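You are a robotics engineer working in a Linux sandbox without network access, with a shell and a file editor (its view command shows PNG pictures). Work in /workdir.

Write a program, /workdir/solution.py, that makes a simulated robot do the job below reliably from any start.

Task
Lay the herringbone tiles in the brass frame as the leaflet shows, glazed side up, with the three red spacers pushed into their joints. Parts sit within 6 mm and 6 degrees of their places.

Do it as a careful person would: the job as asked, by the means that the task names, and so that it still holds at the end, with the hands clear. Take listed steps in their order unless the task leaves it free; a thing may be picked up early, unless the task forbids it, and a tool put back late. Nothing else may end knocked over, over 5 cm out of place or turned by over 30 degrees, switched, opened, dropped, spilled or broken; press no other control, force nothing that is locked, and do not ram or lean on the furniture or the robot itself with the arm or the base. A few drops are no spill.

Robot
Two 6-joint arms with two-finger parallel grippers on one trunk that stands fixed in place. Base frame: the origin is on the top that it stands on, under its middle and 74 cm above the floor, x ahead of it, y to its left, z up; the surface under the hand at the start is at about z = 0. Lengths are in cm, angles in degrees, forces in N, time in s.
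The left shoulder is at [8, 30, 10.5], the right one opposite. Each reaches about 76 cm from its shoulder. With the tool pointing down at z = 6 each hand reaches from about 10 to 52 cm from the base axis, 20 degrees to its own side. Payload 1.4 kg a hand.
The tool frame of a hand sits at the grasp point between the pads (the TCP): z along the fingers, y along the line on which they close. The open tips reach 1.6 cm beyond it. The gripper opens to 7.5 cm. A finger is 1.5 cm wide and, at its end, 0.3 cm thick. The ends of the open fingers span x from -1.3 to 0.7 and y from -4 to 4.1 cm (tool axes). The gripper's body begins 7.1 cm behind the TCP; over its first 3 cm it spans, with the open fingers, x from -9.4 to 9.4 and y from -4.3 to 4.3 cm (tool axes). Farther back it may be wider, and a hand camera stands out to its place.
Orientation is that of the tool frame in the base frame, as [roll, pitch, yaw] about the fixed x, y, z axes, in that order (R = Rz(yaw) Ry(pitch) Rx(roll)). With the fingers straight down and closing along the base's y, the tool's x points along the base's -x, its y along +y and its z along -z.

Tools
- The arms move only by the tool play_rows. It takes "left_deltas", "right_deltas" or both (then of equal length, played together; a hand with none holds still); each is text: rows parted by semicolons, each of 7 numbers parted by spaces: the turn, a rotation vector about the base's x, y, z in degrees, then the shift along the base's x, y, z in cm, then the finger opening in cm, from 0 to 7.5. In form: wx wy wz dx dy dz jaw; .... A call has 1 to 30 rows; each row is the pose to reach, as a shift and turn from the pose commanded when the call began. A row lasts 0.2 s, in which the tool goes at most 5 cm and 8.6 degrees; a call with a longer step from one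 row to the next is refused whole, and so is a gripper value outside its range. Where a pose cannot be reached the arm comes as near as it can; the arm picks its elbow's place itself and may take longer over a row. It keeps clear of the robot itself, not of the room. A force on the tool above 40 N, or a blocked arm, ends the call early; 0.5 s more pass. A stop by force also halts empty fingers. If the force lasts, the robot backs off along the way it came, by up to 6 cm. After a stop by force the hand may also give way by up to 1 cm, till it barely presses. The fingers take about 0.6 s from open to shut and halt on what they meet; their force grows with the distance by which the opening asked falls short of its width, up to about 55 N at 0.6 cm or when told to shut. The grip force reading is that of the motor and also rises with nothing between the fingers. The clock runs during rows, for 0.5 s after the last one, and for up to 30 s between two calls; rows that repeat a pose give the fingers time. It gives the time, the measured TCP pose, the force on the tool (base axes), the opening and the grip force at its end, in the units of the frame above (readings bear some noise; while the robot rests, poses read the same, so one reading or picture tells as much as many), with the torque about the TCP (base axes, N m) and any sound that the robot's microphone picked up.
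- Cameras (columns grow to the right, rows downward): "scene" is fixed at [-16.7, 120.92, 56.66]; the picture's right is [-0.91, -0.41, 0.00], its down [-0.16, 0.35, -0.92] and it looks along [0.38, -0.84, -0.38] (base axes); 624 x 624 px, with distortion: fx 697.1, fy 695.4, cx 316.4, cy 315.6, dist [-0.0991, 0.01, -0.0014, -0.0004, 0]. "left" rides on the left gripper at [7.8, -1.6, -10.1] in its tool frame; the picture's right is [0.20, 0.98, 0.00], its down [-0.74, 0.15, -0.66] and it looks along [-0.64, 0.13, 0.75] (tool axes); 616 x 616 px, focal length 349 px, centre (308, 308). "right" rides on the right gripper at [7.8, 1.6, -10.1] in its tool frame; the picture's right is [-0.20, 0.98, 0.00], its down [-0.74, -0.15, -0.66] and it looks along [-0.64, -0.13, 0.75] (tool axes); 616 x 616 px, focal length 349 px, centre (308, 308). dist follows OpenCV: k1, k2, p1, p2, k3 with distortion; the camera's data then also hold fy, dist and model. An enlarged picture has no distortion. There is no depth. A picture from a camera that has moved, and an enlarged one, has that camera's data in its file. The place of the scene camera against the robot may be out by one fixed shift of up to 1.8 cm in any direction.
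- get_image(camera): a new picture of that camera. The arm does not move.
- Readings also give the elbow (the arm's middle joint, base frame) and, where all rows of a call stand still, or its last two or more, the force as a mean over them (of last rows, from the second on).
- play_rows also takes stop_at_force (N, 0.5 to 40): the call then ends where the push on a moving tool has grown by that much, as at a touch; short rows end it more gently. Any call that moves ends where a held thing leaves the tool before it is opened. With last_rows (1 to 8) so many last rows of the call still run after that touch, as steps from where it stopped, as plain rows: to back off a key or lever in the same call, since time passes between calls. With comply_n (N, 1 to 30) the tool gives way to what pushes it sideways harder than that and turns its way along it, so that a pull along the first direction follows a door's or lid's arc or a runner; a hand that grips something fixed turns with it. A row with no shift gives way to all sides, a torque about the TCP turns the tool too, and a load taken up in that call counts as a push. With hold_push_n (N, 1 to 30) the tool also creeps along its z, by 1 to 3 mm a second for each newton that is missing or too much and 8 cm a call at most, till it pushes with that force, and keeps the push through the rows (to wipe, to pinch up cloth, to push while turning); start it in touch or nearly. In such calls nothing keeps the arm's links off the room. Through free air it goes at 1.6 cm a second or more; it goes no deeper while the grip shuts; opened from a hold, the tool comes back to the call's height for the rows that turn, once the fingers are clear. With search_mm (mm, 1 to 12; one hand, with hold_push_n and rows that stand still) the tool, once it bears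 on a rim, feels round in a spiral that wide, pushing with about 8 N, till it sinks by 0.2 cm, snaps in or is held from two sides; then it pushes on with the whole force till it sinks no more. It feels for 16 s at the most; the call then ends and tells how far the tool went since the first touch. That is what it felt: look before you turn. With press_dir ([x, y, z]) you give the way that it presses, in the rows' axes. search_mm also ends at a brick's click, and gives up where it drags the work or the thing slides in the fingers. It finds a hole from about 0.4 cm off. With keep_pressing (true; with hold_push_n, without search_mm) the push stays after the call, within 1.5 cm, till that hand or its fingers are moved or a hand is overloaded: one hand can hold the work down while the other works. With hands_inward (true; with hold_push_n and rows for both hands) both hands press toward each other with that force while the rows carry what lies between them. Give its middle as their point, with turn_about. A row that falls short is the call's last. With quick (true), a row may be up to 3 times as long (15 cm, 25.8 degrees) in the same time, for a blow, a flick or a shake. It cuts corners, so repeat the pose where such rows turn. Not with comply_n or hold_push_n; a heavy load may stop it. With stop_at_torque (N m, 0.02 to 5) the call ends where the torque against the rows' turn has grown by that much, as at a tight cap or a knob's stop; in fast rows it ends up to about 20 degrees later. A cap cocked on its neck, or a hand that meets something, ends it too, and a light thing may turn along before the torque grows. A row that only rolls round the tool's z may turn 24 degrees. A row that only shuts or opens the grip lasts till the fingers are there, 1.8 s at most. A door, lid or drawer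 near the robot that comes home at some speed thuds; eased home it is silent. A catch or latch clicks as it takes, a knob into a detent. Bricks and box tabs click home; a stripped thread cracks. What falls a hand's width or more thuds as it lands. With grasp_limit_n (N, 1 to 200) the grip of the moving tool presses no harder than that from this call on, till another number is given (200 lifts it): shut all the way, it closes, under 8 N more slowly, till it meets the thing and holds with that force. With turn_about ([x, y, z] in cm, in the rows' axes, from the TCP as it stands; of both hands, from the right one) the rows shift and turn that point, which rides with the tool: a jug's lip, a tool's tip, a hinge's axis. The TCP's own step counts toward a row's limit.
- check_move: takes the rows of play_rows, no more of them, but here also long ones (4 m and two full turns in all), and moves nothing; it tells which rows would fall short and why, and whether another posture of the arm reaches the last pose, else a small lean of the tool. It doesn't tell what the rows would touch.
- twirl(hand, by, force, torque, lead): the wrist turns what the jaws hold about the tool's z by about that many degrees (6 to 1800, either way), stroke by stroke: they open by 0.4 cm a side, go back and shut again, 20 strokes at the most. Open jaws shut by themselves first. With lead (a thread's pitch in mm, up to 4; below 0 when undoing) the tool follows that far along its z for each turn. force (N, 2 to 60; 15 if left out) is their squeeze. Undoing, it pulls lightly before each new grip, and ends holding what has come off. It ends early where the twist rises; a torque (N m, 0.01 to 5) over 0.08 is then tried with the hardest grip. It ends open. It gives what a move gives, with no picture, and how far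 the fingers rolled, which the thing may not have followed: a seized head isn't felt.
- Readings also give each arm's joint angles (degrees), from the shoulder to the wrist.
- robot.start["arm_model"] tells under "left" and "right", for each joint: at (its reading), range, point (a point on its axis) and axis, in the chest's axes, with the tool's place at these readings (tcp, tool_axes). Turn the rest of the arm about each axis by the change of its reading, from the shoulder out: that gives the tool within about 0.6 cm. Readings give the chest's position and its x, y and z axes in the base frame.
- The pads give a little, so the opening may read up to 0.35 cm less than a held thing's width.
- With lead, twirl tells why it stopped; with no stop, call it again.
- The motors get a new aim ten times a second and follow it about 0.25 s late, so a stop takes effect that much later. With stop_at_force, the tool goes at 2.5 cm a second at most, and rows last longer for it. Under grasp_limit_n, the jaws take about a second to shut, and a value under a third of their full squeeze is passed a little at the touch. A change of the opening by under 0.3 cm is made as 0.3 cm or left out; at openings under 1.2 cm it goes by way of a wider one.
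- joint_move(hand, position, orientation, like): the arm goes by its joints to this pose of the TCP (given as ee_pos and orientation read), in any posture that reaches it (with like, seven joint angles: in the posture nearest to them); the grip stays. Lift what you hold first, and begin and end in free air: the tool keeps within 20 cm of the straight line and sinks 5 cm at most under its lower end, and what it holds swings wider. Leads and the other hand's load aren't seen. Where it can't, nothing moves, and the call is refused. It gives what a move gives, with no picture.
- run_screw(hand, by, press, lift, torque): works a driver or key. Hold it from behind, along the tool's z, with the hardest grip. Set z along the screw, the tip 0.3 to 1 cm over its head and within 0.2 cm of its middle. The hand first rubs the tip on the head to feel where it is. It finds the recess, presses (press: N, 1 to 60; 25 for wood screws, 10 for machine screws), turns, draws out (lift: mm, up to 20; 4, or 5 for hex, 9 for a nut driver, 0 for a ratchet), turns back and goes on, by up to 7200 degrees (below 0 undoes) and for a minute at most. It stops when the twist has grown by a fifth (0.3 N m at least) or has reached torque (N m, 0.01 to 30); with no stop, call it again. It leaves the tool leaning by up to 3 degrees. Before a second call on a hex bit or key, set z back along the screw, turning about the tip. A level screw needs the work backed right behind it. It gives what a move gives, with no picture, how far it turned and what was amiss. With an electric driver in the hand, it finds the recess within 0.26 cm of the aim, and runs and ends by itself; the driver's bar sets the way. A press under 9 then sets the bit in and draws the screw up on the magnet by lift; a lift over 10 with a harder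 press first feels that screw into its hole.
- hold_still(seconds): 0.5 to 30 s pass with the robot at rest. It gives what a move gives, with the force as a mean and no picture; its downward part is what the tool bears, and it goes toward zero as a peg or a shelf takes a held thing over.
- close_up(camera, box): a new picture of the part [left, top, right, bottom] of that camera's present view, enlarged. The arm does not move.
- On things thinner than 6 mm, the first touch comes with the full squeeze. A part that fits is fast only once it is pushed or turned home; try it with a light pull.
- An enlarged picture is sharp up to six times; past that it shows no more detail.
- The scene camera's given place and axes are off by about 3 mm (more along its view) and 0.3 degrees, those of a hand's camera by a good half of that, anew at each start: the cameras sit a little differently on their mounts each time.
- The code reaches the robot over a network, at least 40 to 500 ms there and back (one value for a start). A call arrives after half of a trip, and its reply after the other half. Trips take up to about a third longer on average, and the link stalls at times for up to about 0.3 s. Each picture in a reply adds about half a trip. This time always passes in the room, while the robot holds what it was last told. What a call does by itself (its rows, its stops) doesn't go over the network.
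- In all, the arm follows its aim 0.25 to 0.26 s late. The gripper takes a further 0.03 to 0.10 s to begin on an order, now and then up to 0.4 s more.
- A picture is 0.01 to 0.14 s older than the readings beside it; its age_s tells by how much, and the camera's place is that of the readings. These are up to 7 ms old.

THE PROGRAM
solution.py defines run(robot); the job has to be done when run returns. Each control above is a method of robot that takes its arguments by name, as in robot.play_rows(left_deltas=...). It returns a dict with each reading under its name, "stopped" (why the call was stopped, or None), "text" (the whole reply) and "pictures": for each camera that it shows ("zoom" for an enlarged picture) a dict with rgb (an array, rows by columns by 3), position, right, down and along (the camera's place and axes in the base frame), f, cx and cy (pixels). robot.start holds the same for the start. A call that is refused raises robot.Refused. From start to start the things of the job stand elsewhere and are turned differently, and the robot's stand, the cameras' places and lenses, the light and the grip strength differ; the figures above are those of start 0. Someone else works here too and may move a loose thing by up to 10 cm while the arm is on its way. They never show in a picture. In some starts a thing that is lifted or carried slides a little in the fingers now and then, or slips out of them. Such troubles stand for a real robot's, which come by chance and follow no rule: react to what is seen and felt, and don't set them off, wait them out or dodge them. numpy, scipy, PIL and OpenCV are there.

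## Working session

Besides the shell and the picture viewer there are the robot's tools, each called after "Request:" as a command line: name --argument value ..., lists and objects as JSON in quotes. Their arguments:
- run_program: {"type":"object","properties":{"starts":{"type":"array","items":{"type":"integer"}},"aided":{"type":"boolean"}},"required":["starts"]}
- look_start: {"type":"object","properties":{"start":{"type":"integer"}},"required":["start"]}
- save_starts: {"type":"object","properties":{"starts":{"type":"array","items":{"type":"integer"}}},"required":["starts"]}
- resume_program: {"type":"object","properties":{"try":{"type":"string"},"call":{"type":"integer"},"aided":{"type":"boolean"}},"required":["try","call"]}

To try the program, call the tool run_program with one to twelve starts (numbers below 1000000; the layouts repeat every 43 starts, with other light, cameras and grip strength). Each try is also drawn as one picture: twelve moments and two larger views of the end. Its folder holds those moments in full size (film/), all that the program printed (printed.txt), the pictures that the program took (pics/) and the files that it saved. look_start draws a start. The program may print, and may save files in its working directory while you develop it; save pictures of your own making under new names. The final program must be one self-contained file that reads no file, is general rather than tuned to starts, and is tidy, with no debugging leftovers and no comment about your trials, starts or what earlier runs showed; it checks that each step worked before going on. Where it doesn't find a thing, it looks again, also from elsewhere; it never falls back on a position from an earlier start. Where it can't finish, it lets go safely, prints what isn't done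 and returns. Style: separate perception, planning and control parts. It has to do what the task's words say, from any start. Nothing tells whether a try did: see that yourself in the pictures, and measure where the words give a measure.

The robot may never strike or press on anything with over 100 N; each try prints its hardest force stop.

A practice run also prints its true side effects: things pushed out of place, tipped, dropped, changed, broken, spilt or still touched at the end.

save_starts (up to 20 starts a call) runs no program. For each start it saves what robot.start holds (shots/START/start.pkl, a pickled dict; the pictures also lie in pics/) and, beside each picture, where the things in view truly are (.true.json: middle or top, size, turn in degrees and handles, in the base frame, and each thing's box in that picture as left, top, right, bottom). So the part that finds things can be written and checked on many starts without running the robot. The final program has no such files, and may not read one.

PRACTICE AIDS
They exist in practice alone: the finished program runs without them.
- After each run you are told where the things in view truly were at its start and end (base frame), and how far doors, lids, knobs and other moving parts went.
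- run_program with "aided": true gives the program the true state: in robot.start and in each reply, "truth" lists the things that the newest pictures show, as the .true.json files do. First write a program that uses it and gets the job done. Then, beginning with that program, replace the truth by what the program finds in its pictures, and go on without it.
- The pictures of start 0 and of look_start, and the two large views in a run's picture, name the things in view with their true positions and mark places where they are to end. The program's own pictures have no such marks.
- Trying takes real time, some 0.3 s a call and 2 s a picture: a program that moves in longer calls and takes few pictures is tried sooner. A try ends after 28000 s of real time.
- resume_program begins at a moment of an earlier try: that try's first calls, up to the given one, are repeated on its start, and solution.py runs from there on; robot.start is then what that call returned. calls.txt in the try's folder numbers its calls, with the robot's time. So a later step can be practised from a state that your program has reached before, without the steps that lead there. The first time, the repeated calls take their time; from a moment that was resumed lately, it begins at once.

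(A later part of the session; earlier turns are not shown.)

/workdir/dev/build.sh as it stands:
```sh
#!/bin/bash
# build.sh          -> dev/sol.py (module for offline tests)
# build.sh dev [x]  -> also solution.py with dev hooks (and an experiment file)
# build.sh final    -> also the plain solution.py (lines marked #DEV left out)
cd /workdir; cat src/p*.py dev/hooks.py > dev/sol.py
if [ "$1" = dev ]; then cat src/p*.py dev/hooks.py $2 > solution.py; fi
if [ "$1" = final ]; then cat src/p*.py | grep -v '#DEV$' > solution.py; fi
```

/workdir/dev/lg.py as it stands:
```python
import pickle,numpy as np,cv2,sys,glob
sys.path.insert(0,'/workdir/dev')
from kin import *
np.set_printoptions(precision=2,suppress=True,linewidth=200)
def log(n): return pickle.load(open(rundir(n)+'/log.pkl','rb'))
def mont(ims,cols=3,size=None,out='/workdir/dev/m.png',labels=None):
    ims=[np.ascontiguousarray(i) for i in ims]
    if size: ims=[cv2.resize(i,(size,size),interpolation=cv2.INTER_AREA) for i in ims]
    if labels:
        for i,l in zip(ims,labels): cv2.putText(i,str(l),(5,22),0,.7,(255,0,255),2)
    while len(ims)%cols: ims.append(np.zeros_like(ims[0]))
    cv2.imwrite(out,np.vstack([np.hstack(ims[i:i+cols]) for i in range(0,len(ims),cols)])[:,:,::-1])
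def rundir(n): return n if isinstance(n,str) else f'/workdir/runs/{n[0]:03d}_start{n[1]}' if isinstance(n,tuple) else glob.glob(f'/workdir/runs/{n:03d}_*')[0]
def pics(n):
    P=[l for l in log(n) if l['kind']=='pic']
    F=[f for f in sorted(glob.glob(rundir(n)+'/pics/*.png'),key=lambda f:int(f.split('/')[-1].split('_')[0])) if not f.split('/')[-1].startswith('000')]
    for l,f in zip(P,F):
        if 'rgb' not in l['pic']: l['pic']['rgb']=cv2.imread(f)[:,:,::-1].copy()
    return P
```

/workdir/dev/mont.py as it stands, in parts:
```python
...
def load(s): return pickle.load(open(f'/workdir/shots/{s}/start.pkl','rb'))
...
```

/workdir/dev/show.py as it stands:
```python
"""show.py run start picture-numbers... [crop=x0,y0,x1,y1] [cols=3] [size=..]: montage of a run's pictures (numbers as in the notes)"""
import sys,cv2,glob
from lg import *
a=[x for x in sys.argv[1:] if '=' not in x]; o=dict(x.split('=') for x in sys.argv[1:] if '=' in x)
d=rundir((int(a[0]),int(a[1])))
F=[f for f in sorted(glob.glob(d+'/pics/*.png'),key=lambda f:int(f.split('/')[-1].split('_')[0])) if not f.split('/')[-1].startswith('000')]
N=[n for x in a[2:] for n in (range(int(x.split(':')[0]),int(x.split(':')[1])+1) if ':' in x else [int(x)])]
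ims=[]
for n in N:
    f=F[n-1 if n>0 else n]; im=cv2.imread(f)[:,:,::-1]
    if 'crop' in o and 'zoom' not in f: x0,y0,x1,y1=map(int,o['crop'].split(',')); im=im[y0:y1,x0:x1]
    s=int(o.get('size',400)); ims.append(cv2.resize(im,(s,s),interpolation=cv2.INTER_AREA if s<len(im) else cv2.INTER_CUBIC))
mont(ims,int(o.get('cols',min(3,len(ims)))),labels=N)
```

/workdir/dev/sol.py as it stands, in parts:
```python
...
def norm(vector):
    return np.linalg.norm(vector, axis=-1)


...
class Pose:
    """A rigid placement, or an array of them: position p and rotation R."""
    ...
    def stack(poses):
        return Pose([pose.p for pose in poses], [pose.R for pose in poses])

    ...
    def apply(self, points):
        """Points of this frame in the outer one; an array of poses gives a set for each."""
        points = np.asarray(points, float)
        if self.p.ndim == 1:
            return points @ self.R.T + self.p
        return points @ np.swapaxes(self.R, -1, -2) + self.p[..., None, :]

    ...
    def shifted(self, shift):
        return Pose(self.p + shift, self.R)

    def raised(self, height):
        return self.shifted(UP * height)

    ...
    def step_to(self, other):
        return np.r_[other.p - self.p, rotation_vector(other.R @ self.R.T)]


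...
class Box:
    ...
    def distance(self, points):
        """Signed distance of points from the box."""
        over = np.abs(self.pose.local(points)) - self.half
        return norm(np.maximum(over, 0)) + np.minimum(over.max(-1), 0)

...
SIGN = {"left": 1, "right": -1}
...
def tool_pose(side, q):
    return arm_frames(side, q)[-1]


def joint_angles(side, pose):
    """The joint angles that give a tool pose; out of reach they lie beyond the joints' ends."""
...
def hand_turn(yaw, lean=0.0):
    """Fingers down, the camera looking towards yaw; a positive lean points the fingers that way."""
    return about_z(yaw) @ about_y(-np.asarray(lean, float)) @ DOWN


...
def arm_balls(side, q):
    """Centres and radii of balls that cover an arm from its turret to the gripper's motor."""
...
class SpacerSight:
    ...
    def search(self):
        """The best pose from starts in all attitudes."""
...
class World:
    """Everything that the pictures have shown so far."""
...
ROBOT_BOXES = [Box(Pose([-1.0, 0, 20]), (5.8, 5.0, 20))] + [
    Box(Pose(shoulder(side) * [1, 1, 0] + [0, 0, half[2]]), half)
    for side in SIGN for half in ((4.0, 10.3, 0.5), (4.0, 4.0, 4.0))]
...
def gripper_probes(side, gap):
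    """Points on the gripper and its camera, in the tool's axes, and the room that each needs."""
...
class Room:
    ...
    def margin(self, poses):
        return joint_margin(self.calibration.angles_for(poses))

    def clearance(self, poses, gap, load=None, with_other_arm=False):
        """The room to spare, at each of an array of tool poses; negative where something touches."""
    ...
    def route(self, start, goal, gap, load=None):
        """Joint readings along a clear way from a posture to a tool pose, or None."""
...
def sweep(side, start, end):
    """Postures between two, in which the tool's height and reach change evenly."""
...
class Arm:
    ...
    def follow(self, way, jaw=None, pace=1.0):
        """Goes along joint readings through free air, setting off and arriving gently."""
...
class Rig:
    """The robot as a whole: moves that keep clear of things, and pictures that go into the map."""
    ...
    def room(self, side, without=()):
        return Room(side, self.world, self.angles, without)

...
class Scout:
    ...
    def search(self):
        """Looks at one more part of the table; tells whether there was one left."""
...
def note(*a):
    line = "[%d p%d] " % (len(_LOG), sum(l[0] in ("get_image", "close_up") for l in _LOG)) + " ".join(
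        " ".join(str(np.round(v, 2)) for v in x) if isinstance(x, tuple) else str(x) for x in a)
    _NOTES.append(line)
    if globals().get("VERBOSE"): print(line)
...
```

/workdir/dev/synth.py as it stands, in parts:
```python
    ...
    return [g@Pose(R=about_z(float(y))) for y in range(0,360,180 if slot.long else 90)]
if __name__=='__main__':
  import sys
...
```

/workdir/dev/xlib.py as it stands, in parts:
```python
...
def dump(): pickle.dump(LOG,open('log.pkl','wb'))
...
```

View /workdir/dev/m.png

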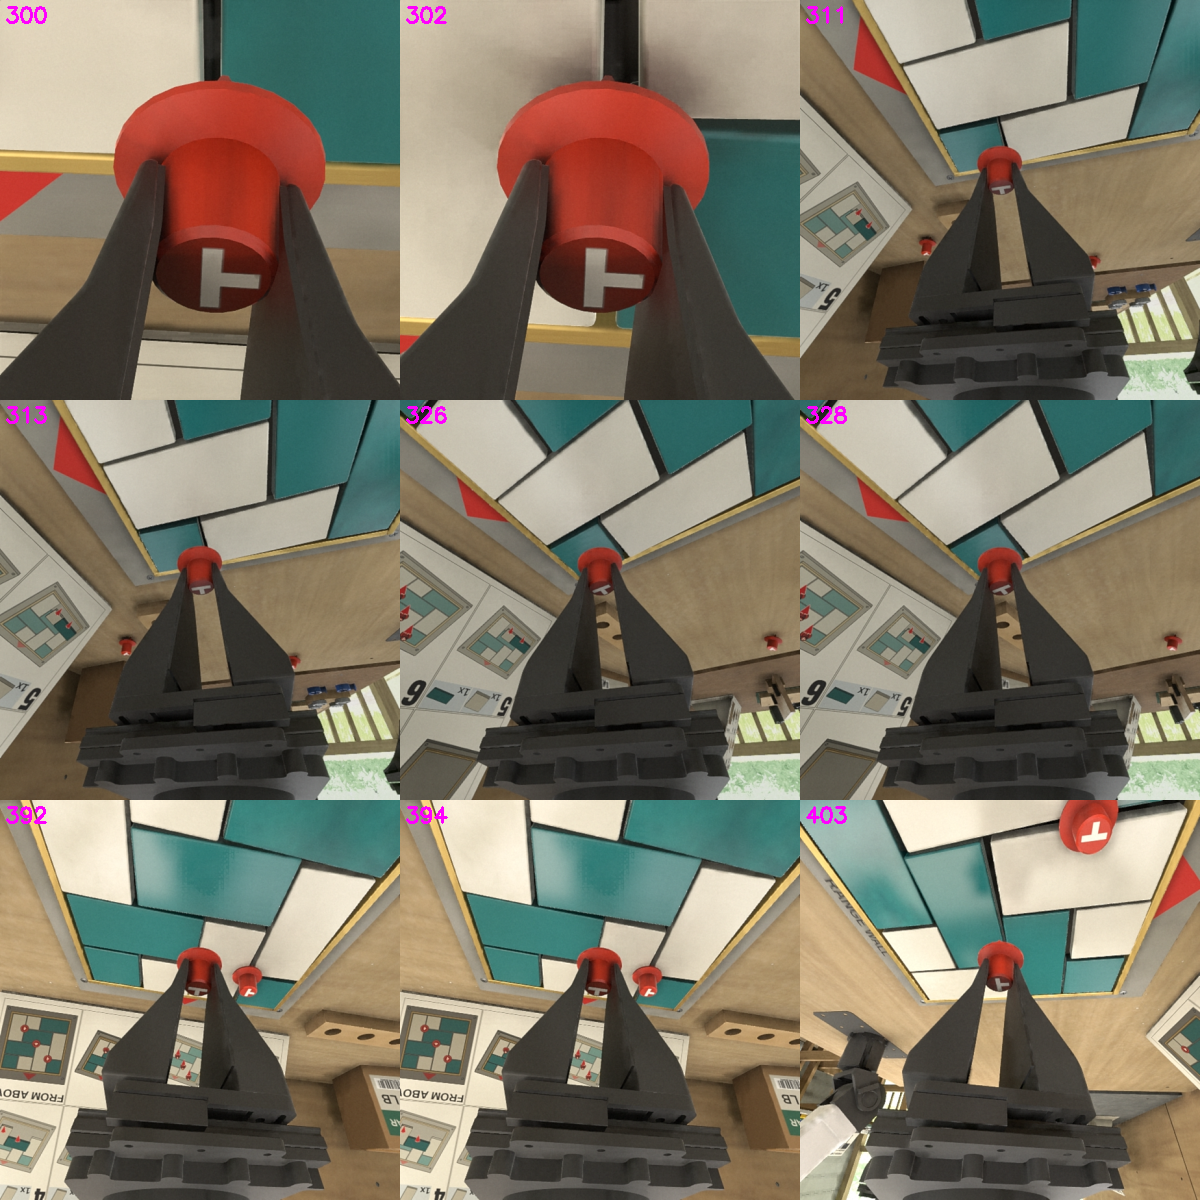

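```bash
cd /workdir/dev; python show.py 13 8 312 327 393 404 343 304 337 363 369 cols=3 size=400
```

```text
(no output)
```

View /workdir/dev/m.png

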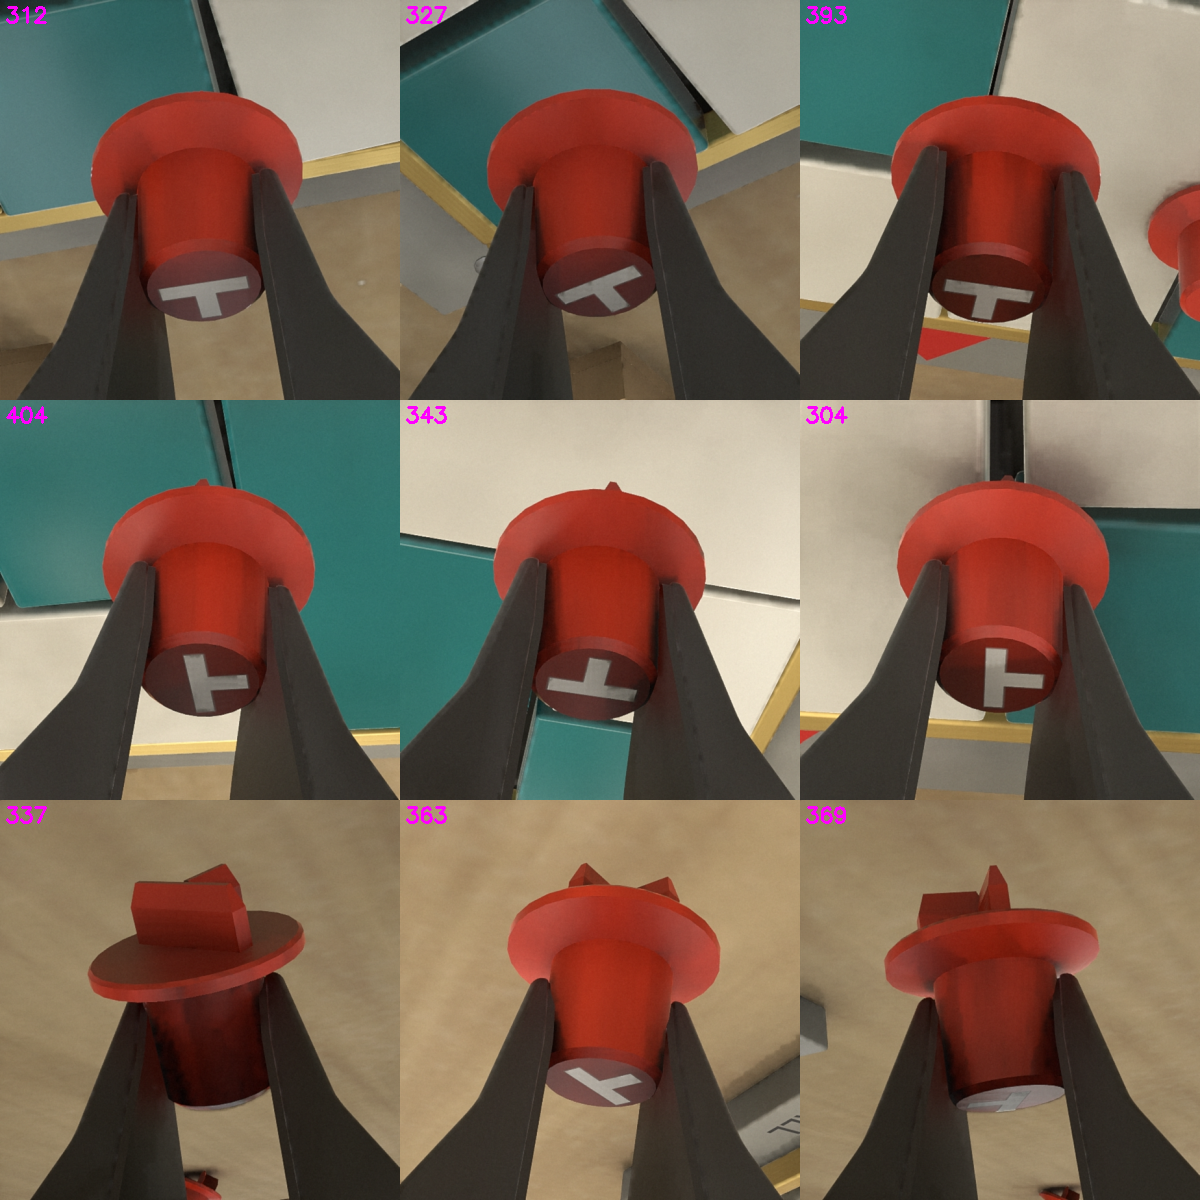

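```bash
cd /workdir/dev; cat > rel.py <<'E'
"""rel.py run starts...: true movement of tiles when let go, in tool axes"""
from lg import *
from scipy.spatial.transform import Rotation as Rot
for s in sys.argv[2:]:
    st,L=log((int(sys.argv[1]),int(s)))
    pics=[i for i,l in enumerate(L) if l[0]=='get_image' and 'truth' in l[2]]
    for a,b in zip(pics,pics[1:]):
        side=L[a][1]['camera']
        if side=='scene' or b-a>8: continue
        r0=next(l[2] for l in L[a::-1] if 'left_ee_pos' in l[2]); r1=next(l[2] for l in L[b::-1] if 'left_ee_pos' in l[2])
        if not(4.4<r0[side+'_finger_gap']<4.8 and r1[side+'_finger_gap']>4.9 and r0[side+'_ee_pos'][2]<7): continue
        p=np.array(r0[side+'_ee_pos']); R=Rot.from_euler('xyz',r0[side+'_orientation'],degrees=True).as_matrix()
        def near(k,q): return min([t for t in L[k][2]['truth'] if 'spacer' not in t['name']],key=lambda t:np.linalg.norm((np.array(t['centre'])-q)*[1,1,.3]))
        t0=near(a,p); t1=near(b,np.array(t0['centre']))
        if t0['centre'][2]>3.2: continue
        d=np.array(t1['centre'])-t0['centre']; d[2]=0
        print(s,a,side,t0['name'][:12],t0['centre'],t0['yaw'],t0['tilt'],'->',t1['centre'],t1['yaw'],t1['tilt'],'tool xy',(d@R)[:2])
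E
python rel.py 13 4 8
```

```text
4 73 left square teal  [37.7, 27.6, 2.6] 90.0 0 -> [37.6, 27.3, 1.8] 90.0 0 tool xy [ 0.1 -0.3]
4 198 left square white [37.7, 17.5, 2.4] 90.0 1 -> [37.7, 17.4, 1.8] 89.0 0 tool xy [-0.1 -0. ]
4 249 left square teal  [37.6, 12.3, 2.7] 90.0 1 -> [37.5, 12.3, 1.8] 90.0 0 tool xy [ 0.  -0.1]
4 564 left long white t [35.1, 22.5, 2.5] -1.0 0 -> [35.2, 22.5, 1.8] -1.0 0 tool xy [-0.1 -0. ]
4 599 left long teal ti [32.6, 15.1, 2.8] 90.0 0 -> [32.7, 15.0, 1.8] 89.0 0 tool xy [-0.1  0.1]
4 690 left long white t [30.1, 27.6, 2.6] 0.0 1 -> [30.1, 27.6, 1.8] 0.0 0 tool xy [0. 0.]
4 769 left long teal ti [27.5, 20.3, 2.7] -90.0 2 -> [27.6, 20.2, 1.8] -90.0 0 tool xy [-0.1  0.1]
8 62 left square teal  [42.7, 2.7, 2.7] 0.0 1 -> [42.7, 2.7, 1.8] 0.0 0 tool xy [0. 0.]
8 98 right square white [42.7, -7.5, 1.9] -90.0 0 -> [42.7, -7.5, 1.8] -90.0 0 tool xy [0. 0.]
8 174 right square teal  [42.6, -12.5, 2.5] 180.0 1 -> [42.6, -12.5, 1.8] 180.0 0 tool xy [0. 0.]
8 354 right long white t [40.1, -2.5, 2.6] 0.0 0 -> [40.1, -2.5, 1.8] 0.0 0 tool xy [0. 0.]
8 403 left long teal ti [37.5, -10.2, 2.8] -90.0 1 -> [37.4, -10.0, 1.8] -91.0 0 tool xy [ 0.19 -0.09]
8 487 left long teal ti [32.6, -4.6, 3.2] -90.0 3 -> [32.5, -4.6, 2.4] -90.0 7 tool xy [ 0.01 -0.1 ]
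8 681 right long white t [29.9, -12.7, 2.7] 180.0 1 -> [30.1, -12.7, 1.8] 180.0 0 tool xy [-0.2   0.01]
8 732 right long teal ti [27.3, -0.1, 2.7] 90.0 0 -> [27.4, -0.1, 1.8] 90.0 0 tool xy [-0.  -0.1]
8 1006 right square white [27.5, -7.6, 2.9] -90.0 1 -> [27.5, -7.7, 1.8] -90.0 0 tool xy [-0.  -0.1]
```

```bash
cd /workdir/dev; cat x4.py; cat > x5.py <<'E'
def experiment(robot):
    raw = robot.robot
    world = World(); rig = Rig(robot, world); arm = rig.arms["left"]
    def rows(poses):
        return "; ".join(" ".join(f"{v:.3f}" for v in (*s[3:], *s[:3], 7.5)) for s in [arm.command.step_to(p) for p in poses])
    def way(q1, n=8):
        q0 = joint_angles("left", arm.command); w = sweep("left", q0, np.array(q1, float))
        return list(tool_pose("left", w[np.linspace(0, len(w) - 1, n + 1).round().astype(int)[1:]]))
    a = [65.4, -29.4, 146.1, 60.4, 80.3, 99.7]
    P = way(a); last = P[-1]
    for poses in (P, P + [last.raised(-0.5), last.raised(-1.5), last.raised(-2.5)], [arm.command.shifted([30, 0, 0])]):
        r = raw.check_move(left_deltas=rows(poses)); note({k: v for k, v in r.items() if k != "truth"})
    arm.follow(sweep("left", arm.q, joint_angles("left", last.raised(2))))
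    r = raw.play_rows(left_deltas="0 0 0 0 0 -1.5 7.5; 0 0 0 0 0 -3 7.5; 0 0 0 0 0 -4 7.5; 0 0 0 0 0 -3 7.5"); note(r["text"], r["stopped"], list(r))
    r = raw.play_rows(left_deltas="0 0 0 0 0 3 7.5"); note(r["text"][:400], r["stopped"])
E
./build.sh dev dev/x5.py
```

```text
def experiment(robot):
    for box in ([240,190,344,294],[300,200,404,304],[280,250,384,354]):
        robot.close_up(camera="left", box=box)
```

Request:
run_program --starts '[4]' --aided true

```text
start 4: the program ran to its end; ended at 5 s after 7 calls; force stops 0; side effects: none; picture: runs/014_start4/film.png
truly, at the start (base frame, cm): long teal tile middle [11.5, 50.2, 0.6], turned 145.0 degrees; long teal tile middle [28.1, 61.1, 0.6], turned -82.0 degrees; long teal tile middle [17.6, 66.6, 0.6], turned -86.0 degrees; square teal tile middle [30.9, 41.9, 0.6], turned 157.0 degrees; square teal tile middle [37.1, 59.2, 0.6], turned -64.0 degrees; long white tile middle [31.2, 1.4, 0.6], turned -98.0 degrees; long white tile middle [4.8, 12.9, 0.6], turned 33.0 degrees; long white tile middle [24.7, -12.9, 0.6], turned -17.0 degrees; square white tile middle [40.1, -2.1, 0.6], turned 100.0 degrees; square white tile middle [36.9, -11.7, 0.6], turned -74.0 degrees; red tile spacer middle [48.0, 58.9, 1.4], turned 23.0 degrees; red tile spacer middle [21.1, 47.4, 1.2], turned -54.0 degrees; red tile spacer middle [9.2, 46.2, 1.2], turned -131.0 degrees; leaflet middle [59.5, 12.9, 13.3], turned -88.0 degrees; thinset carton middle [62.0, 66.0, 7.0], turned -82.0 degrees
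truly, at the end (base frame, cm): long teal tile middle [28.1, 61.1, 0.6], turned -82.0 degrees; long teal tile middle [17.6, 66.6, 0.6], turned -86.0 degrees; square teal tile middle [30.9, 41.9, 0.6], turned 157.0 degrees; square teal tile middle [37.1, 59.2, 0.6], turned -64.0 degrees; long white tile middle [31.2, 1.4, 0.6], turned -98.0 degrees; long white tile middle [10.1, 9.3, 0.6], turned 32.0 degrees; long white tile middle [24.7, -12.9, 0.6], turned -17.0 degrees; square white tile middle [40.1, -2.1, 0.6], turned 100.0 degrees; square white tile middle [36.9, -11.7, 0.6], turned -74.0 degrees; red tile spacer middle [48.0, 58.9, 1.4], turned 23.0 degrees; red tile spacer middle [21.1, 47.4, 1.2], turned -54.0 degrees
calls 2 pictures 1 cpu 0
```

```bash
cd /workdir; cat runs/014_start4/notes.txt | cut -c1-1100 | head -70
```

```text
[0 p0] {'stopped': None, 'text': "left hand would fall short: row 8 (row 8: the arm would meet the robot's body; short by 0.4 cm and 0.0 degrees; no clear posture reaches the last pose from here; it does with the tool turned by [3.0, 15.0, -2.0] degrees about the base axes)", 'left hand would fall short': "row 8 (row 8: the arm would meet the robot's body; short by 0.4 cm and 0.0 degrees; no clear posture reaches the last pose from here; it does with the tool turned by [3.0, 15.0, -2.0] degrees about the base axes)", 'pictures': {}}
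[0 p0] {'stopped': None, 'text': "left hand would fall short: row 8, 9, 10, 11 (row 8: the arm would meet the robot's body; short by 0.4 cm and 0.0 degrees; no clear posture reaches the last pose from here; it does with the tool turned by [24.0, 17.0, -5.0] degrees about the base axes)", 'left hand would fall short': "row 8, 9, 10, 11 (row 8: the arm would meet the robot's body; short by 0.4 cm and 0.0 degrees; no clear posture reaches the last pose from here; it does with the tool turned by [24.0, 17.0, -5.0] degrees about the base axes)", 'pictures': {}}
[0 p0] {'stopped': None, 'text': 'left hand would fall short: row 1 (row 1: joint 4 at its end (1 is at the shoulder); short by 25.1 cm and 0.0 degrees; no clear posture reaches the last pose from here)', 'left hand would fall short': 'row 1 (row 1: joint 4 at its end (1 is at the shoulder); short by 25.1 cm and 0.0 degrees; no clear posture reaches the last pose from here)', 'pictures': {}}
[1 p0] time_s: 4.3
left_ee_pos: [6.07, 12.79, 5.28]
left_orientation: [-178.4, -10.0, -145.9]
left_wrist_force: [0.5, -1.2, 1.8]
left_wrist_torque: [0.0, 0.03, -0.05]
left_finger_gap: 7.5
left_finger_force: 0.0
left_joint angles: [65.7, -29.7, 0.0, 145.3, 61.1, 80.4, 100.2]
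left_elbow: [1.4, 40.1, 33.41]
left hand out of reach, approached as far as the arm can: row 2 (row 2: the arm would meet the robot's body; short by 1.3 cm and 0.0 degrees)
right_ee_pos: [39.84, -29.67, 12.04]
right_orientation: [179.7, -1.5, -179.9]
right_wrist_force: [-0.5, 0.6, -0.4]
right_wrist_torque: [0.02, -0.03, -0.03]
right_finger_gap: 7.5
right_finger_force: 0.0
right_joint angles: [0.4, 26.4, 0.0, 73.3, 81.8, 89.7, 0.3]
right_elbow: [19.7, -29.91, 34.18]
left joints allow a turn about the tool's z of: [240.0, 0.0]
chest position: [0.02, 0.0, 10.49]
chest axes: [[1.0, 0.0, 0.0], [0.0, 1.0, 0.0], [0.0, 0.0, 1.0]] None ['stopped', 'text', 'time_s', 'left_ee_pos', 'left_orientation', 'left_wrist_force', 'left_wrist_torque', 'left_finger_gap', 'left_finger_force', 'left_joint angles', 'left_elbow', 'left hand out of reach, approached as far as the arm can', 'right_ee_pos', 'right_orientation', 'right_wrist_force', 'right_wrist_torque', 'right_finger_gap', 'right_finger_force', 'right_joint angles', 'right_elbow', "left joints allow a turn about the tool's z of", 'chest position', 'chest axes', 'truth', 'pictures']
[1 p0] time_s: 5.1
left_ee_pos: [6.01, 13.03, 7.98]
left_orientation: [-178.9, -9.9, -145.7]
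left_wrist_force: [-2.3, 1.3, -2.8]
left_wrist_torque: [-0.05, -0.01, 0.05]
left_finger_gap: 7.5
left_finger_force: 0.0
left_joint angles: [65.5, -31.0, 0.0, 139.6, 68.5, 80.4, 100.1]
left_elbow: [1.21, 40.5, 33.11]
right_ee_pos: [39.84, -29.67, 12.04]
right_orientation: [179.7, -1.5, -179.8]
right_wrist_force: [ None
```

```bash
cd /workdir/dev; cat > x5.py <<'E'
def experiment(robot):
    raw = robot.robot
    world = World(); rig = Rig(robot, world); rng = np.random.default_rng(int(1000 * robot.start["left_ee_pos"][2]))
    out = []
    while len(out) < 450:
        side = "left" if len(out) % 2 else "right"; arm = rig.arms[side]; room = rig.room(side)
        x, y = rng.uniform(-8, 26), rng.uniform(-6, 52) * SIGN[side]
        P = Pose([x, y, rng.choice([2, 6, 12, 18])], hand_turn(rng.uniform(-180, 180), rng.uniform(-25, 40)))
        if room.margin(P) < 2.5 or not 0 < room.clearance(Pose.stack([P]), 7.5)[0]: continue
        probes, needs = gripper_probes(side, 7.5); hand = P.apply(probes); c, r = arm_balls(side, joint_angles(side, P))
        near = min(min(b.distance(hand).min() for b in ROBOT_BOXES[:1] + ROBOT_BOXES[2::2]), (norm(hand[:, None] - c[:8]) - r[:8]).min())
        if near > 6: continue
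        w = room.route(arm.q, P, 7.5)
        if w is None: continue
        w = w[np.linspace(0, len(w) - 1, 25).round().astype(int)[1:]]
        rows = "; ".join(" ".join(f"{v:.3f}" for v in (*s[3:], *s[:3], 7.5)) for s in [arm.command.step_to(p) for p in tool_pose(side, w)])
        try: t = raw.check_move(**{side + "_deltas": rows})["text"]
        except raw.Refused as e: t = "REFUSED " + str(e)
        out.append((side, w, t))
    _pickle.dump(out, open("probe.pkl", "wb"))
E
./build.sh dev dev/x5.py
```

```text
(no output)
```

Request:
run_program --starts '[4,8]' --aided true

```text
start 4: the program ran to its end; ended at 36 s after 451 calls; force stops 0; side effects: none; picture: runs/015_start4/film.png
truly, at the start (base frame, cm): long teal tile middle [11.5, 50.2, 0.6], turned 145.0 degrees; long teal tile middle [28.1, 61.1, 0.6], turned -82.0 degrees; long teal tile middle [17.6, 66.6, 0.6], turned -86.0 degrees; square teal tile middle [30.9, 41.9, 0.6], turned 157.0 degrees; square teal tile middle [37.1, 59.2, 0.6], turned -64.0 degrees; long white tile middle [31.2, 1.4, 0.6], turned -98.0 degrees; long white tile middle [4.8, 12.9, 0.6], turned 33.0 degrees; long white tile middle [24.7, -12.9, 0.6], turned -17.0 degrees; square white tile middle [40.1, -2.1, 0.6], turned 100.0 degrees; square white tile middle [36.9, -11.7, 0.6], turned -74.0 degrees; red tile spacer middle [48.0, 58.9, 1.4], turned 23.0 degrees; red tile spacer middle [21.1, 47.4, 1.2], turned -54.0 degrees; red tile spacer middle [9.2, 46.2, 1.2], turned -131.0 degrees; leaflet middle [59.5, 12.9, 13.3], turned -88.0 degrees; thinset carton middle [62.0, 66.0, 7.0], turned -82.0 degrees
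truly, at the end (base frame, cm): long teal tile middle [11.5, 50.2, 0.6], turned 145.0 degrees; long teal tile middle [28.1, 61.1, 0.6], turned -82.0 degrees; long teal tile middle [17.6, 66.6, 0.6], turned -86.0 degrees; square teal tile middle [30.9, 41.9, 0.6], turned 157.0 degrees; square teal tile middle [37.1, 59.2, 0.6], turned -64.0 degrees; long white tile middle [31.2, 1.4, 0.6], turned -98.0 degrees; long white tile middle [4.8, 12.9, 0.6], turned 33.0 degrees; long white tile middle [24.7, -12.9, 0.6], turned -17.0 degrees; square white tile middle [40.1, -2.1, 0.6], turned 100.0 degrees; square white tile middle [36.9, -11.7, 0.6], turned -74.0 degrees; red tile spacer middle [48.0, 58.9, 1.4], turned 23.0 degrees; red tile spacer middle [21.1, 47.4, 1.2], turned -54.0 degrees; red tile spacer middle [9.2, 46.2, 1.2], turned -131.0 degrees; leaflet middle [59.5, 12.9, 13.3], turned -88.0 degrees; thinset carton middle [62.0, 66.0, 7.0], turned -82.0 degrees
calls 1 pictures 1 cpu 9

start 8: the program ran to its end; ended at 89 s after 451 calls; force stops 0; side effects: none; picture: runs/015_start8/film.png
truly, at the start (base frame, cm): long teal tile middle [18.5, 11.9, 0.6], turned 16.0 degrees; long teal tile middle [38.4, 18.6, 0.6], turned 5.0 degrees; long teal tile middle [31.1, 32.0, 0.6], turned -86.0 degrees; square teal tile middle [46.2, 35.8, 0.6], turned -152.0 degrees; square teal tile middle [42.6, 27.2, 0.6], turned -26.0 degrees; long white tile middle [11.8, -5.1, 0.6], turned -80.0 degrees; long white tile middle [21.6, -37.7, 0.6], turned -12.0 degrees; long white tile middle [47.5, -39.7, 0.6], turned -90.0 degrees; square white tile middle [36.3, -42.9, 0.6], turned -21.0 degrees; square white tile middle [47.0, -24.0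, 0.6], turned -159.0 degrees; red tile spacer middle [57.1, 22.2, 1.4], turned 34.0 degrees; red tile spacer middle [27.5, 42.4, 1.2], turned 69.0 degrees; red tile spacer middle [39.8, 11.8, 1.2], turned -116.0 degrees; thinset carton middle [67.0, 41.0, 7.0], turned -82.0 degrees; leaflet middle [63.6, -8.8, 13.3], turned -91.0 degrees
truly, at the end (base frame, cm): long teal tile middle [18.5, 11.9, 0.6], turned 16.0 degrees; long teal tile middle [38.4, 18.6, 0.6], turned 5.0 degrees; long teal tile middle [31.1, 32.0, 0.6], turned -86.0 degrees; square teal tile middle [46.2, 35.8, 0.6], turned -152.0 degrees; square teal tile middle [42.6, 27.2, 0.6], turned -26.0 degrees; long white tile middle [11.8, -5.1, 0.6], turned -80.0 degrees; long white tile middle [21.6, -37.7, 0.6], turned -12.0 degrees; long white tile middle [47.5, -39.7, 0.6], turned -90.0 degrees; square white tile middle [36.3, -42.9, 0.6], turned -21.0 degrees; square white tile middle [47.0, -24.0, 0.6], turned -159.0 degrees; red tile spacer middle [57.1, 22.2, 1.4], turned 34.0 degrees; red tile spacer middle [27.5, 42.4, 1.2], turned 69.0 degrees; red tile spacer middle [39.8, 11.8, 1.2], turned -116.0 degrees; thinset carton middle [67.0, 41.0, 7.0], turned -82.0 degrees; leaflet middle [63.6, -8.8, 13.3], turned -91.0 degrees
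calls 1 pictures 1 cpu 9
```

```bash
cd /workdir/dev; cat > t10.py <<'E'
from sol import *
import pickle,re,collections
np.set_printoptions(precision=1,suppress=True,linewidth=200)
D=[x for s in (4,8) for x in pickle.load(open(f'../runs/015_start{s}/probe.pkl','rb'))]
print(collections.Counter(re.sub(r'[-\d.,]+ ?','',t.split(';')[0])[:110] for _,_,t in D))
good,bad=[],[]
for side,w,t in D:
    m=re.search(r'\(row (\d+): ([^;]*);.*?short by ([\d.]+) cm',t)
    if not m: good.append((side,w[-1])) if 'REFUSED' not in t else None; continue
    k=int(m.group(1))-1
    if k>0: good.append((side,w[k-1]))
    bad.append((side,w[k],m.group(2),float(m.group(3))))
def feats(side,q):
    P=tool_pose(side,q); probes,needs=gripper_probes(side,7.5); hand=P.apply(probes); c,r=arm_balls(side,q)
    d=ROBOT_BOXES[0].distance(hand); f=(norm(hand[:,None]-c[:8])-r[:8])
    return d.min(),hand[d.argmin()]*[1,SIGN[side],1],probes[d.argmin()],(ROBOT_BOXES[0].distance(c)-r).min(),f.min(),f.min(0).argmin(),probes[f.min(1).argmin()]
if __name__=='__main__':
    G=np.array([[feats(*g)[k] for k in (0,3,4)] for g in good]); print(len(good),len(bad),np.percentile(G,[0,1,5,20],axis=0))
    for b in bad[:45]: print(b[0][0],b[1].round(),b[2][-14:],b[3],*[np.round(x,1) for x in feats(*b[:2])])
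E
python t10.py
```

```text
Counter({'every row is in reach': 779, "left hand would fall short: row (row : the arm would meet the robot's body": 48, "right hand would fall short: row (row : the arm would meet the robot's body": 44, 'right hand would fall short: row (row : joint at its end (is at the shoulder)': 15, 'left hand would fall short: row (row : joint at its end (is at the shoulder)': 14})
900 121 [[ 0.7  0.6 -0.5]
 [ 1.   1.1 -0.2]
 [ 1.9  2.8  0.5]
 [ 4.6  7.2  1.7]]
r [  8. -34. 143.  71.  89.  87.] e robot's body 0.5 13.1 [15.4 12.7 16.8] [ 11.3   0.2 -10.5] 20.0 0.6 1 [-4.4 -5.9 -5. ]
l [-103.  -20.  141.   68.   75.   60.] e robot's body 0.7 33.0 [ 8.4 37.8 12.7] [ 0.9  6.  -6.6] 14.1 2.4 1 [-0.9  5.9 -5. ]
l [101. -44. 156.  47. 108.  38.] e robot's body 0.8 3.2 [ 3.1  8.2 12.3] [-9.2 -6.  -6.6] 4.2 0.9 1 [  6.7   0.8 -11.4]
l [ 81. -28. 139.  71. 110.  93.] e robot's body 1.0 4.5 [-2.5  9.5 12.5] [ 10.5  -4.3 -10.5] 2.5 2.4 1 [-0.6  5.7 -3.6]
r [  73.  -30.  129.   78.   97. -113.]  the shoulder) 0.3 5.9 [ 6.1 10.7 17.4] [-9.2 -6.  -6.6] 4.9 4.0 2 [-9.2  6.  -6.6]
r [-58. -22. 137.  68.  98. -61.] e robot's body 0.7 33.7 [ 7.6 38.6 13.4] [ 0.9  6.  -6.6] 14.1 3.2 1 [ 0.8  5.7 -3.6]
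r [  78.   14.   91.   74.   94. -107.]  the shoulder) 0.5 3.8 [ 8.6 -4.8 21.3] [ -9.4  -2.2 -10.1] 2.9 18.3 4 [-9.2  6.  -6.6]
r [ 37. -39. 135.  85.  76.  86.] e robot's body 0.5 4.5 [ 6.7  9.1 24.7] [ 10.5   4.3 -10.5] 15.9 0.7 1 [-6.2 -5.7 -3.6]
r [-92. -38. 143.  65. 107.  59.] e robot's body 1.8 30.9 [ 4.2 35.9 12.2] [ 0.9 -6.  -6.6] 6.6 0.8 1 [ 0.9 -5.9 -5. ]
r [  72.  -15.  144.   48.   98. -113.]  the shoulder) 0.4 3.7 [8.  6.9 7.2] [-9.2 -6.  -6.6] 4.7 5.8 1 [-9.2  6.  -6.6]
r [-100.  -20.  137.   60.   75.   80.]  the shoulder) 0.4 37.5 [ 4.7 42.5 11.8] [-5.2 -6.  -6.6] 13.9 6.8 1 [-4.4 -5.9 -5. ]
r [-64. -30. 140.  71.  90. -83.] e robot's body 2.1 31.7 [14.6 35.1 13.5] [-9.2  6.  -6.6] 10.5 1.9 1 [-3.4  5.7 -3.6]
r [ 98. -34. 143.  70.  97. -87.] e robot's body 0.5 6.1 [ 5.4 11.1 11.5] [-4.4 -5.9 -5. ] 2.4 1.2 1 [-6.1  5.9 -5. ]
r [-128.  -28.  141.   70.   95.  -58.] e robot's body 0.7 20.4 [-4.2 25.4 17.7] [ 10.5   4.3 -10.5] 14.3 0.7 1 [ 0.8  5.7 -3.6]
l [ -36.  -43.  138.   78.  106. -113.] e robot's body 1.2 27.7 [10.4 32.1 18.7] [ -9.4  -4.3 -10.1] 11.3 0.8 2 [-9.2 -6.  -6.6]
l [ 45. -22. 154.  56. 112. -67.] e robot's body 0.8 16.7 [10.6 20.6  7.6] [ -9.4  -4.3 -10.1] 14.4 1.0 1 [-3.1 -6.  -6.6]
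r [-108.  -21.  137.   60.   77.   83.]  the shoulder) 0.7 36.7 [-1.  41.7 11.2] [-9.2 -6.  -6.6] 14.1 7.0 1 [-4.4 -5.9 -5. ]
r [-99. -11. 141.  55.  83.  56.] e robot's body 0.4 35.4 [ 6.8 40.3  7.1] [ 0.9 -5.9 -5. ] 17.7 4.4 1 [ 0.9 -6.  -6.6]
l [-91. -12. 138.  54.  87.  93.]  the shoulder) 0.8 38.8 [ 1.7 43.8  9.2] [-9.2  6.  -6.6] 17.4 8.1 1 [-5.2  6.  -6.6]
l [-31. -34. 142.  73. 106.  91.] e robot's body 0.7 27.3 [12.7 31.2 12.1] [ 0.9  6.  -6.6] 14.2 0.6 1 [-0.6  5.7 -3.6]
r [-65.  -6. 131.  73.  85.  14.] e robot's body 0.9 27.7 [11.8 31.8 19.8] [ 11.3   0.2 -10.5] 20.0 1.2 3 [ 11.3   0.2 -10.5]
r [-97. -24. 137.  67.  91.  38.] e robot's body 1.6 31.9 [15.2 35.2 17. ] [ 11.3   0.2 -10.5] 12.1 2.8 1 [ 0.8 -5.7 -3.6]
r [-104.  -32.  128.   81.  113.   78.]  the shoulder) 1.0 31.4 [-5.3 36.4 21.8] [-9.2 -6.  -6.6] 9.8 3.7 2 [ 0.9 -5.9 -5. ]
r [  81.   -4.  126.   55.  101. -104.]  the shoulder) 0.5 1.3 [ 6.1  1.9 14. ] [ -9.4  -4.3 -10.1] 1.5 12.0 1 [-9.2  6.  -6.6]
r [-109.  -48.  139.   50.   82.  -10.] e robot's body 1.7 27.8 [ 3.3 32.8 13. ] [ 11.3   0.2 -10.5] 6.6 -0.5 1 [ 10.9   2.3 -10.5]
l [-58. -32. 153.  35.  69. -36.] e robot's body 0.4 30.8 [ 6.4 35.8  5.8] [ 10.5  -4.3 -10.5] 10.6 0.7 1 [  8.9  -4.  -11.9]
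r [-81. -25. 147.  58.  62. -88.] e robot's body 0.8 33.3 [ 7.4 38.2  7.9] [ 0.9  6.  -6.6] 11.6 2.5 1 [ 0.9  6.  -6.6]
l [  6. -25. 149.  58.  94. -58.] e robot's body 0.4 21.0 [16.6 22.3  7.9] [-9.2 -6.  -6.6] 20.0 0.4 1 [ 0.9 -6.  -6.6]
r [-103.   -9.  114.   76.   92.   78.]  the shoulder) 1.0 41.1 [-4.3 46.1 19. ] [-9.2 -6.  -6.6] 18.9 11.0 2 [ 0.8 -5.7 -3.6]
r [  1. -31. 142.  69.  88. -54.] e robot's body 0.9 21.3 [17.5 22.1 12.9] [-9.2  6.  -6.6] 20.0 0.0 1 [ 0.9  5.9 -5. ]
l [ 64. -34. 142.  69.  85. -64.] e robot's body 1.2 9.1 [ 9.8 12.6 14. ] [-9.4  2.1 -7.1] 8.4 -0.0 1 [ 0.9 -5.9 -5. ]
r [-69. -24. 140.  67. 100. -66.] e robot's body 1.6 33.5 [ 4.8 38.5 13. ] [ 0.9  6.  -6.6] 12.8 2.8 1 [-0.9  5.9 -5. ]
l [ 28. -13. 138.  71.  77.  38.] e robot's body 1.0 9.4 [ 6.7 14.2 19.6] [ 10.5  -4.3 -10.5] 18.1 0.8 1 [ 0.8  5.7 -3.6]
l [ 86. -28. 142.  70.  99. -64.] e robot's body 0.5 4.9 [ 7.4  9.1 11.3] [-9.2  6.  -6.6] 1.4 1.2 1 [-0.9 -5.9 -5. ]
r [-122.  -18.  123.   78.   82.   65.]  the shoulder) 0.7 34.6 [-6.2 39.6 17. ] [-9.2 -6.  -6.6] 16.0 6.5 2 [ 0.8 -5.7 -3.6]
r [-21. -25. 151.  59.  81.  62.] e robot's body 1.2 18.2 [17.  18.5 14.4] [ 11.3   0.2 -10.5] 17.5 0.4 1 [ 0.9 -6.  -6.6]
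r [-109.  -21.  133.   70.  113.   80.] e robot's body 1.8 33.2 [-5.9 38.2 15.2] [-7.8 -5.9 -5. ] 14.3 4.3 1 [ 0.8 -5.7 -3.6]
l [ 11. -32. 141.  71.  90. -65.] e robot's body 0.6 18.9 [14.2 21.4 13.4] [-9.2 -6.  -6.6] 19.9 0.4 1 [ 0.8 -5.7 -3.6]
l [-131.  -14.  122.   81.   79.   50.]  the shoulder) 0.6 33.9 [-7.  38.9 16.7] [-7.2  6.  -6.6] 17.8 5.3 2 [ 0.8  5.7 -3.6]
l [-142.  -19.  142.   71.  105.  -45.] e robot's body 2.5 17.7 [-4.6 22.7 19.8] [ 11.3  -0.2 -10.5] 17.7 -0.1 1 [ 0.8 -5.7 -3.6]
r [112. -43. 136.  83.  76.  96.] e robot's body 1.1 9.6 [ 2.6 14.6 16.6] [-9.2  6.  -6.6] 6.7 0.7 2 [-7.8 -5.9 -5. ]
r [-115.  -26.  147.   49.   83.  -40.] e robot's body 0.5 25.2 [ 0.  30.2 10.2] [ 10.5   4.3 -10.5] 13.1 0.5 1 [ 8.9  4.  -8.7]
l [ 66. -33. 129.  85.  88.  58.] e robot's body 0.4 8.4 [ 6.6 13.2 18.6] [-1.1 -6.  -6.6] 7.7 0.8 1 [0.6 4.  1.6]
l [-25. -35. 145.  71.  82.  82.] e robot's body 0.9 22.4 [21.9 19.5 17.9] [ 11.3  -0.2 -10.5] 15.3 -0.0 1 [-4.4  5.9 -5. ]
l [-88.  -2. 127.  74.  85.  12.] e robot's body 0.4 31.1 [10.1 35.7 20.4] [ 11.3  -0.2 -10.5] 20.0 1.6 3 [ 11.3  -0.2 -10.5]
```

```bash
cd /workdir/dev; cat > t11.py <<'E'
from t10 import *
bad=[b for b in bad if 'body' in b[2]]
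def pts(side,q):
    P=tool_pose(side,q); probes,needs=gripper_probes(side,7.5); c,r=arm_balls(side,q); m=[1,SIGN[side],1]
    return P.apply(probes)*m,c*m,r
G=[pts(*g) for g in good]; B=[pts(*b[:2]) for b in bad]; short=np.array([b[3] for b in bad])
H=np.array([x[0] for x in G+B]); C=np.array([x[1] for x in G+B]); r=G[0][2]; y=np.r_[np.zeros(len(G)),np.ones(len(B))]
FD=(norm(H[:,:,None]-C[:,None,:8])).min(1)-r[:8]
def model(p):
    a,b,h,mt,ma,f1,f2,tx,bx,ty=p
    base=Box(Pose([6+bx,30,h/2]),(a,b,h/2)); trunk=Box(Pose([tx,0,20]),(5.8,ty,20))
    return np.stack([base.distance(H).min(1)-1,trunk.distance(H).min(1)-mt,(trunk.distance(C)-r).min(1)-ma,FD[:,:2].min(1)-f1,FD[:,2:].min(1)-f2],1)
def loss(p):
    d=model(p).min(1); return (np.logaddexp(0,-(d[y==0])/0.4).sum()+3*np.logaddexp(0,(d[y==1]+0.5*np.minimum(short,1))/0.4).sum())
from scipy.optimize import minimize
p=minimize(loss,[4,10,7,2,2,1,1,-1,0,5],method='Powell',options=dict(maxfev=900)).x; print(p,loss(p))
M=model(p); d=M.min(1); print('good rejected',(d[y==0]<0).sum(),'bad accepted',(d[y==1]>0).sum(),np.bincount(M[y==1].argmin(1)),np.sort(d[y==1])[-10:],np.sort(d[y==0])[:10])
E
python t11.py
```

```text
Counter({'every row is in reach': 779, "left hand would fall short: row (row : the arm would meet the robot's body": 48, "right hand would fall short: row (row : the arm would meet the robot's body": 44, 'right hand would fall short: row (row : joint at its end (is at the shoulder)': 15, 'left hand would fall short: row (row : joint at its end (is at the shoulder)': 14})
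[  4.5  10.1   5.  -24.1 -24.1   0.9 -25.1  -1.   -1.6   5. ] 357.1888922237661
good rejected 84 bad accepted 7 [54  0  0 38] [-0.1 -0.1 -0.1  0.   0.1  0.3  0.3  0.6  0.7  3.4] [-1.8 -1.6 -1.5 -1.4 -1.3 -1.2 -1.2 -1.2 -1.1 -1.1]
```

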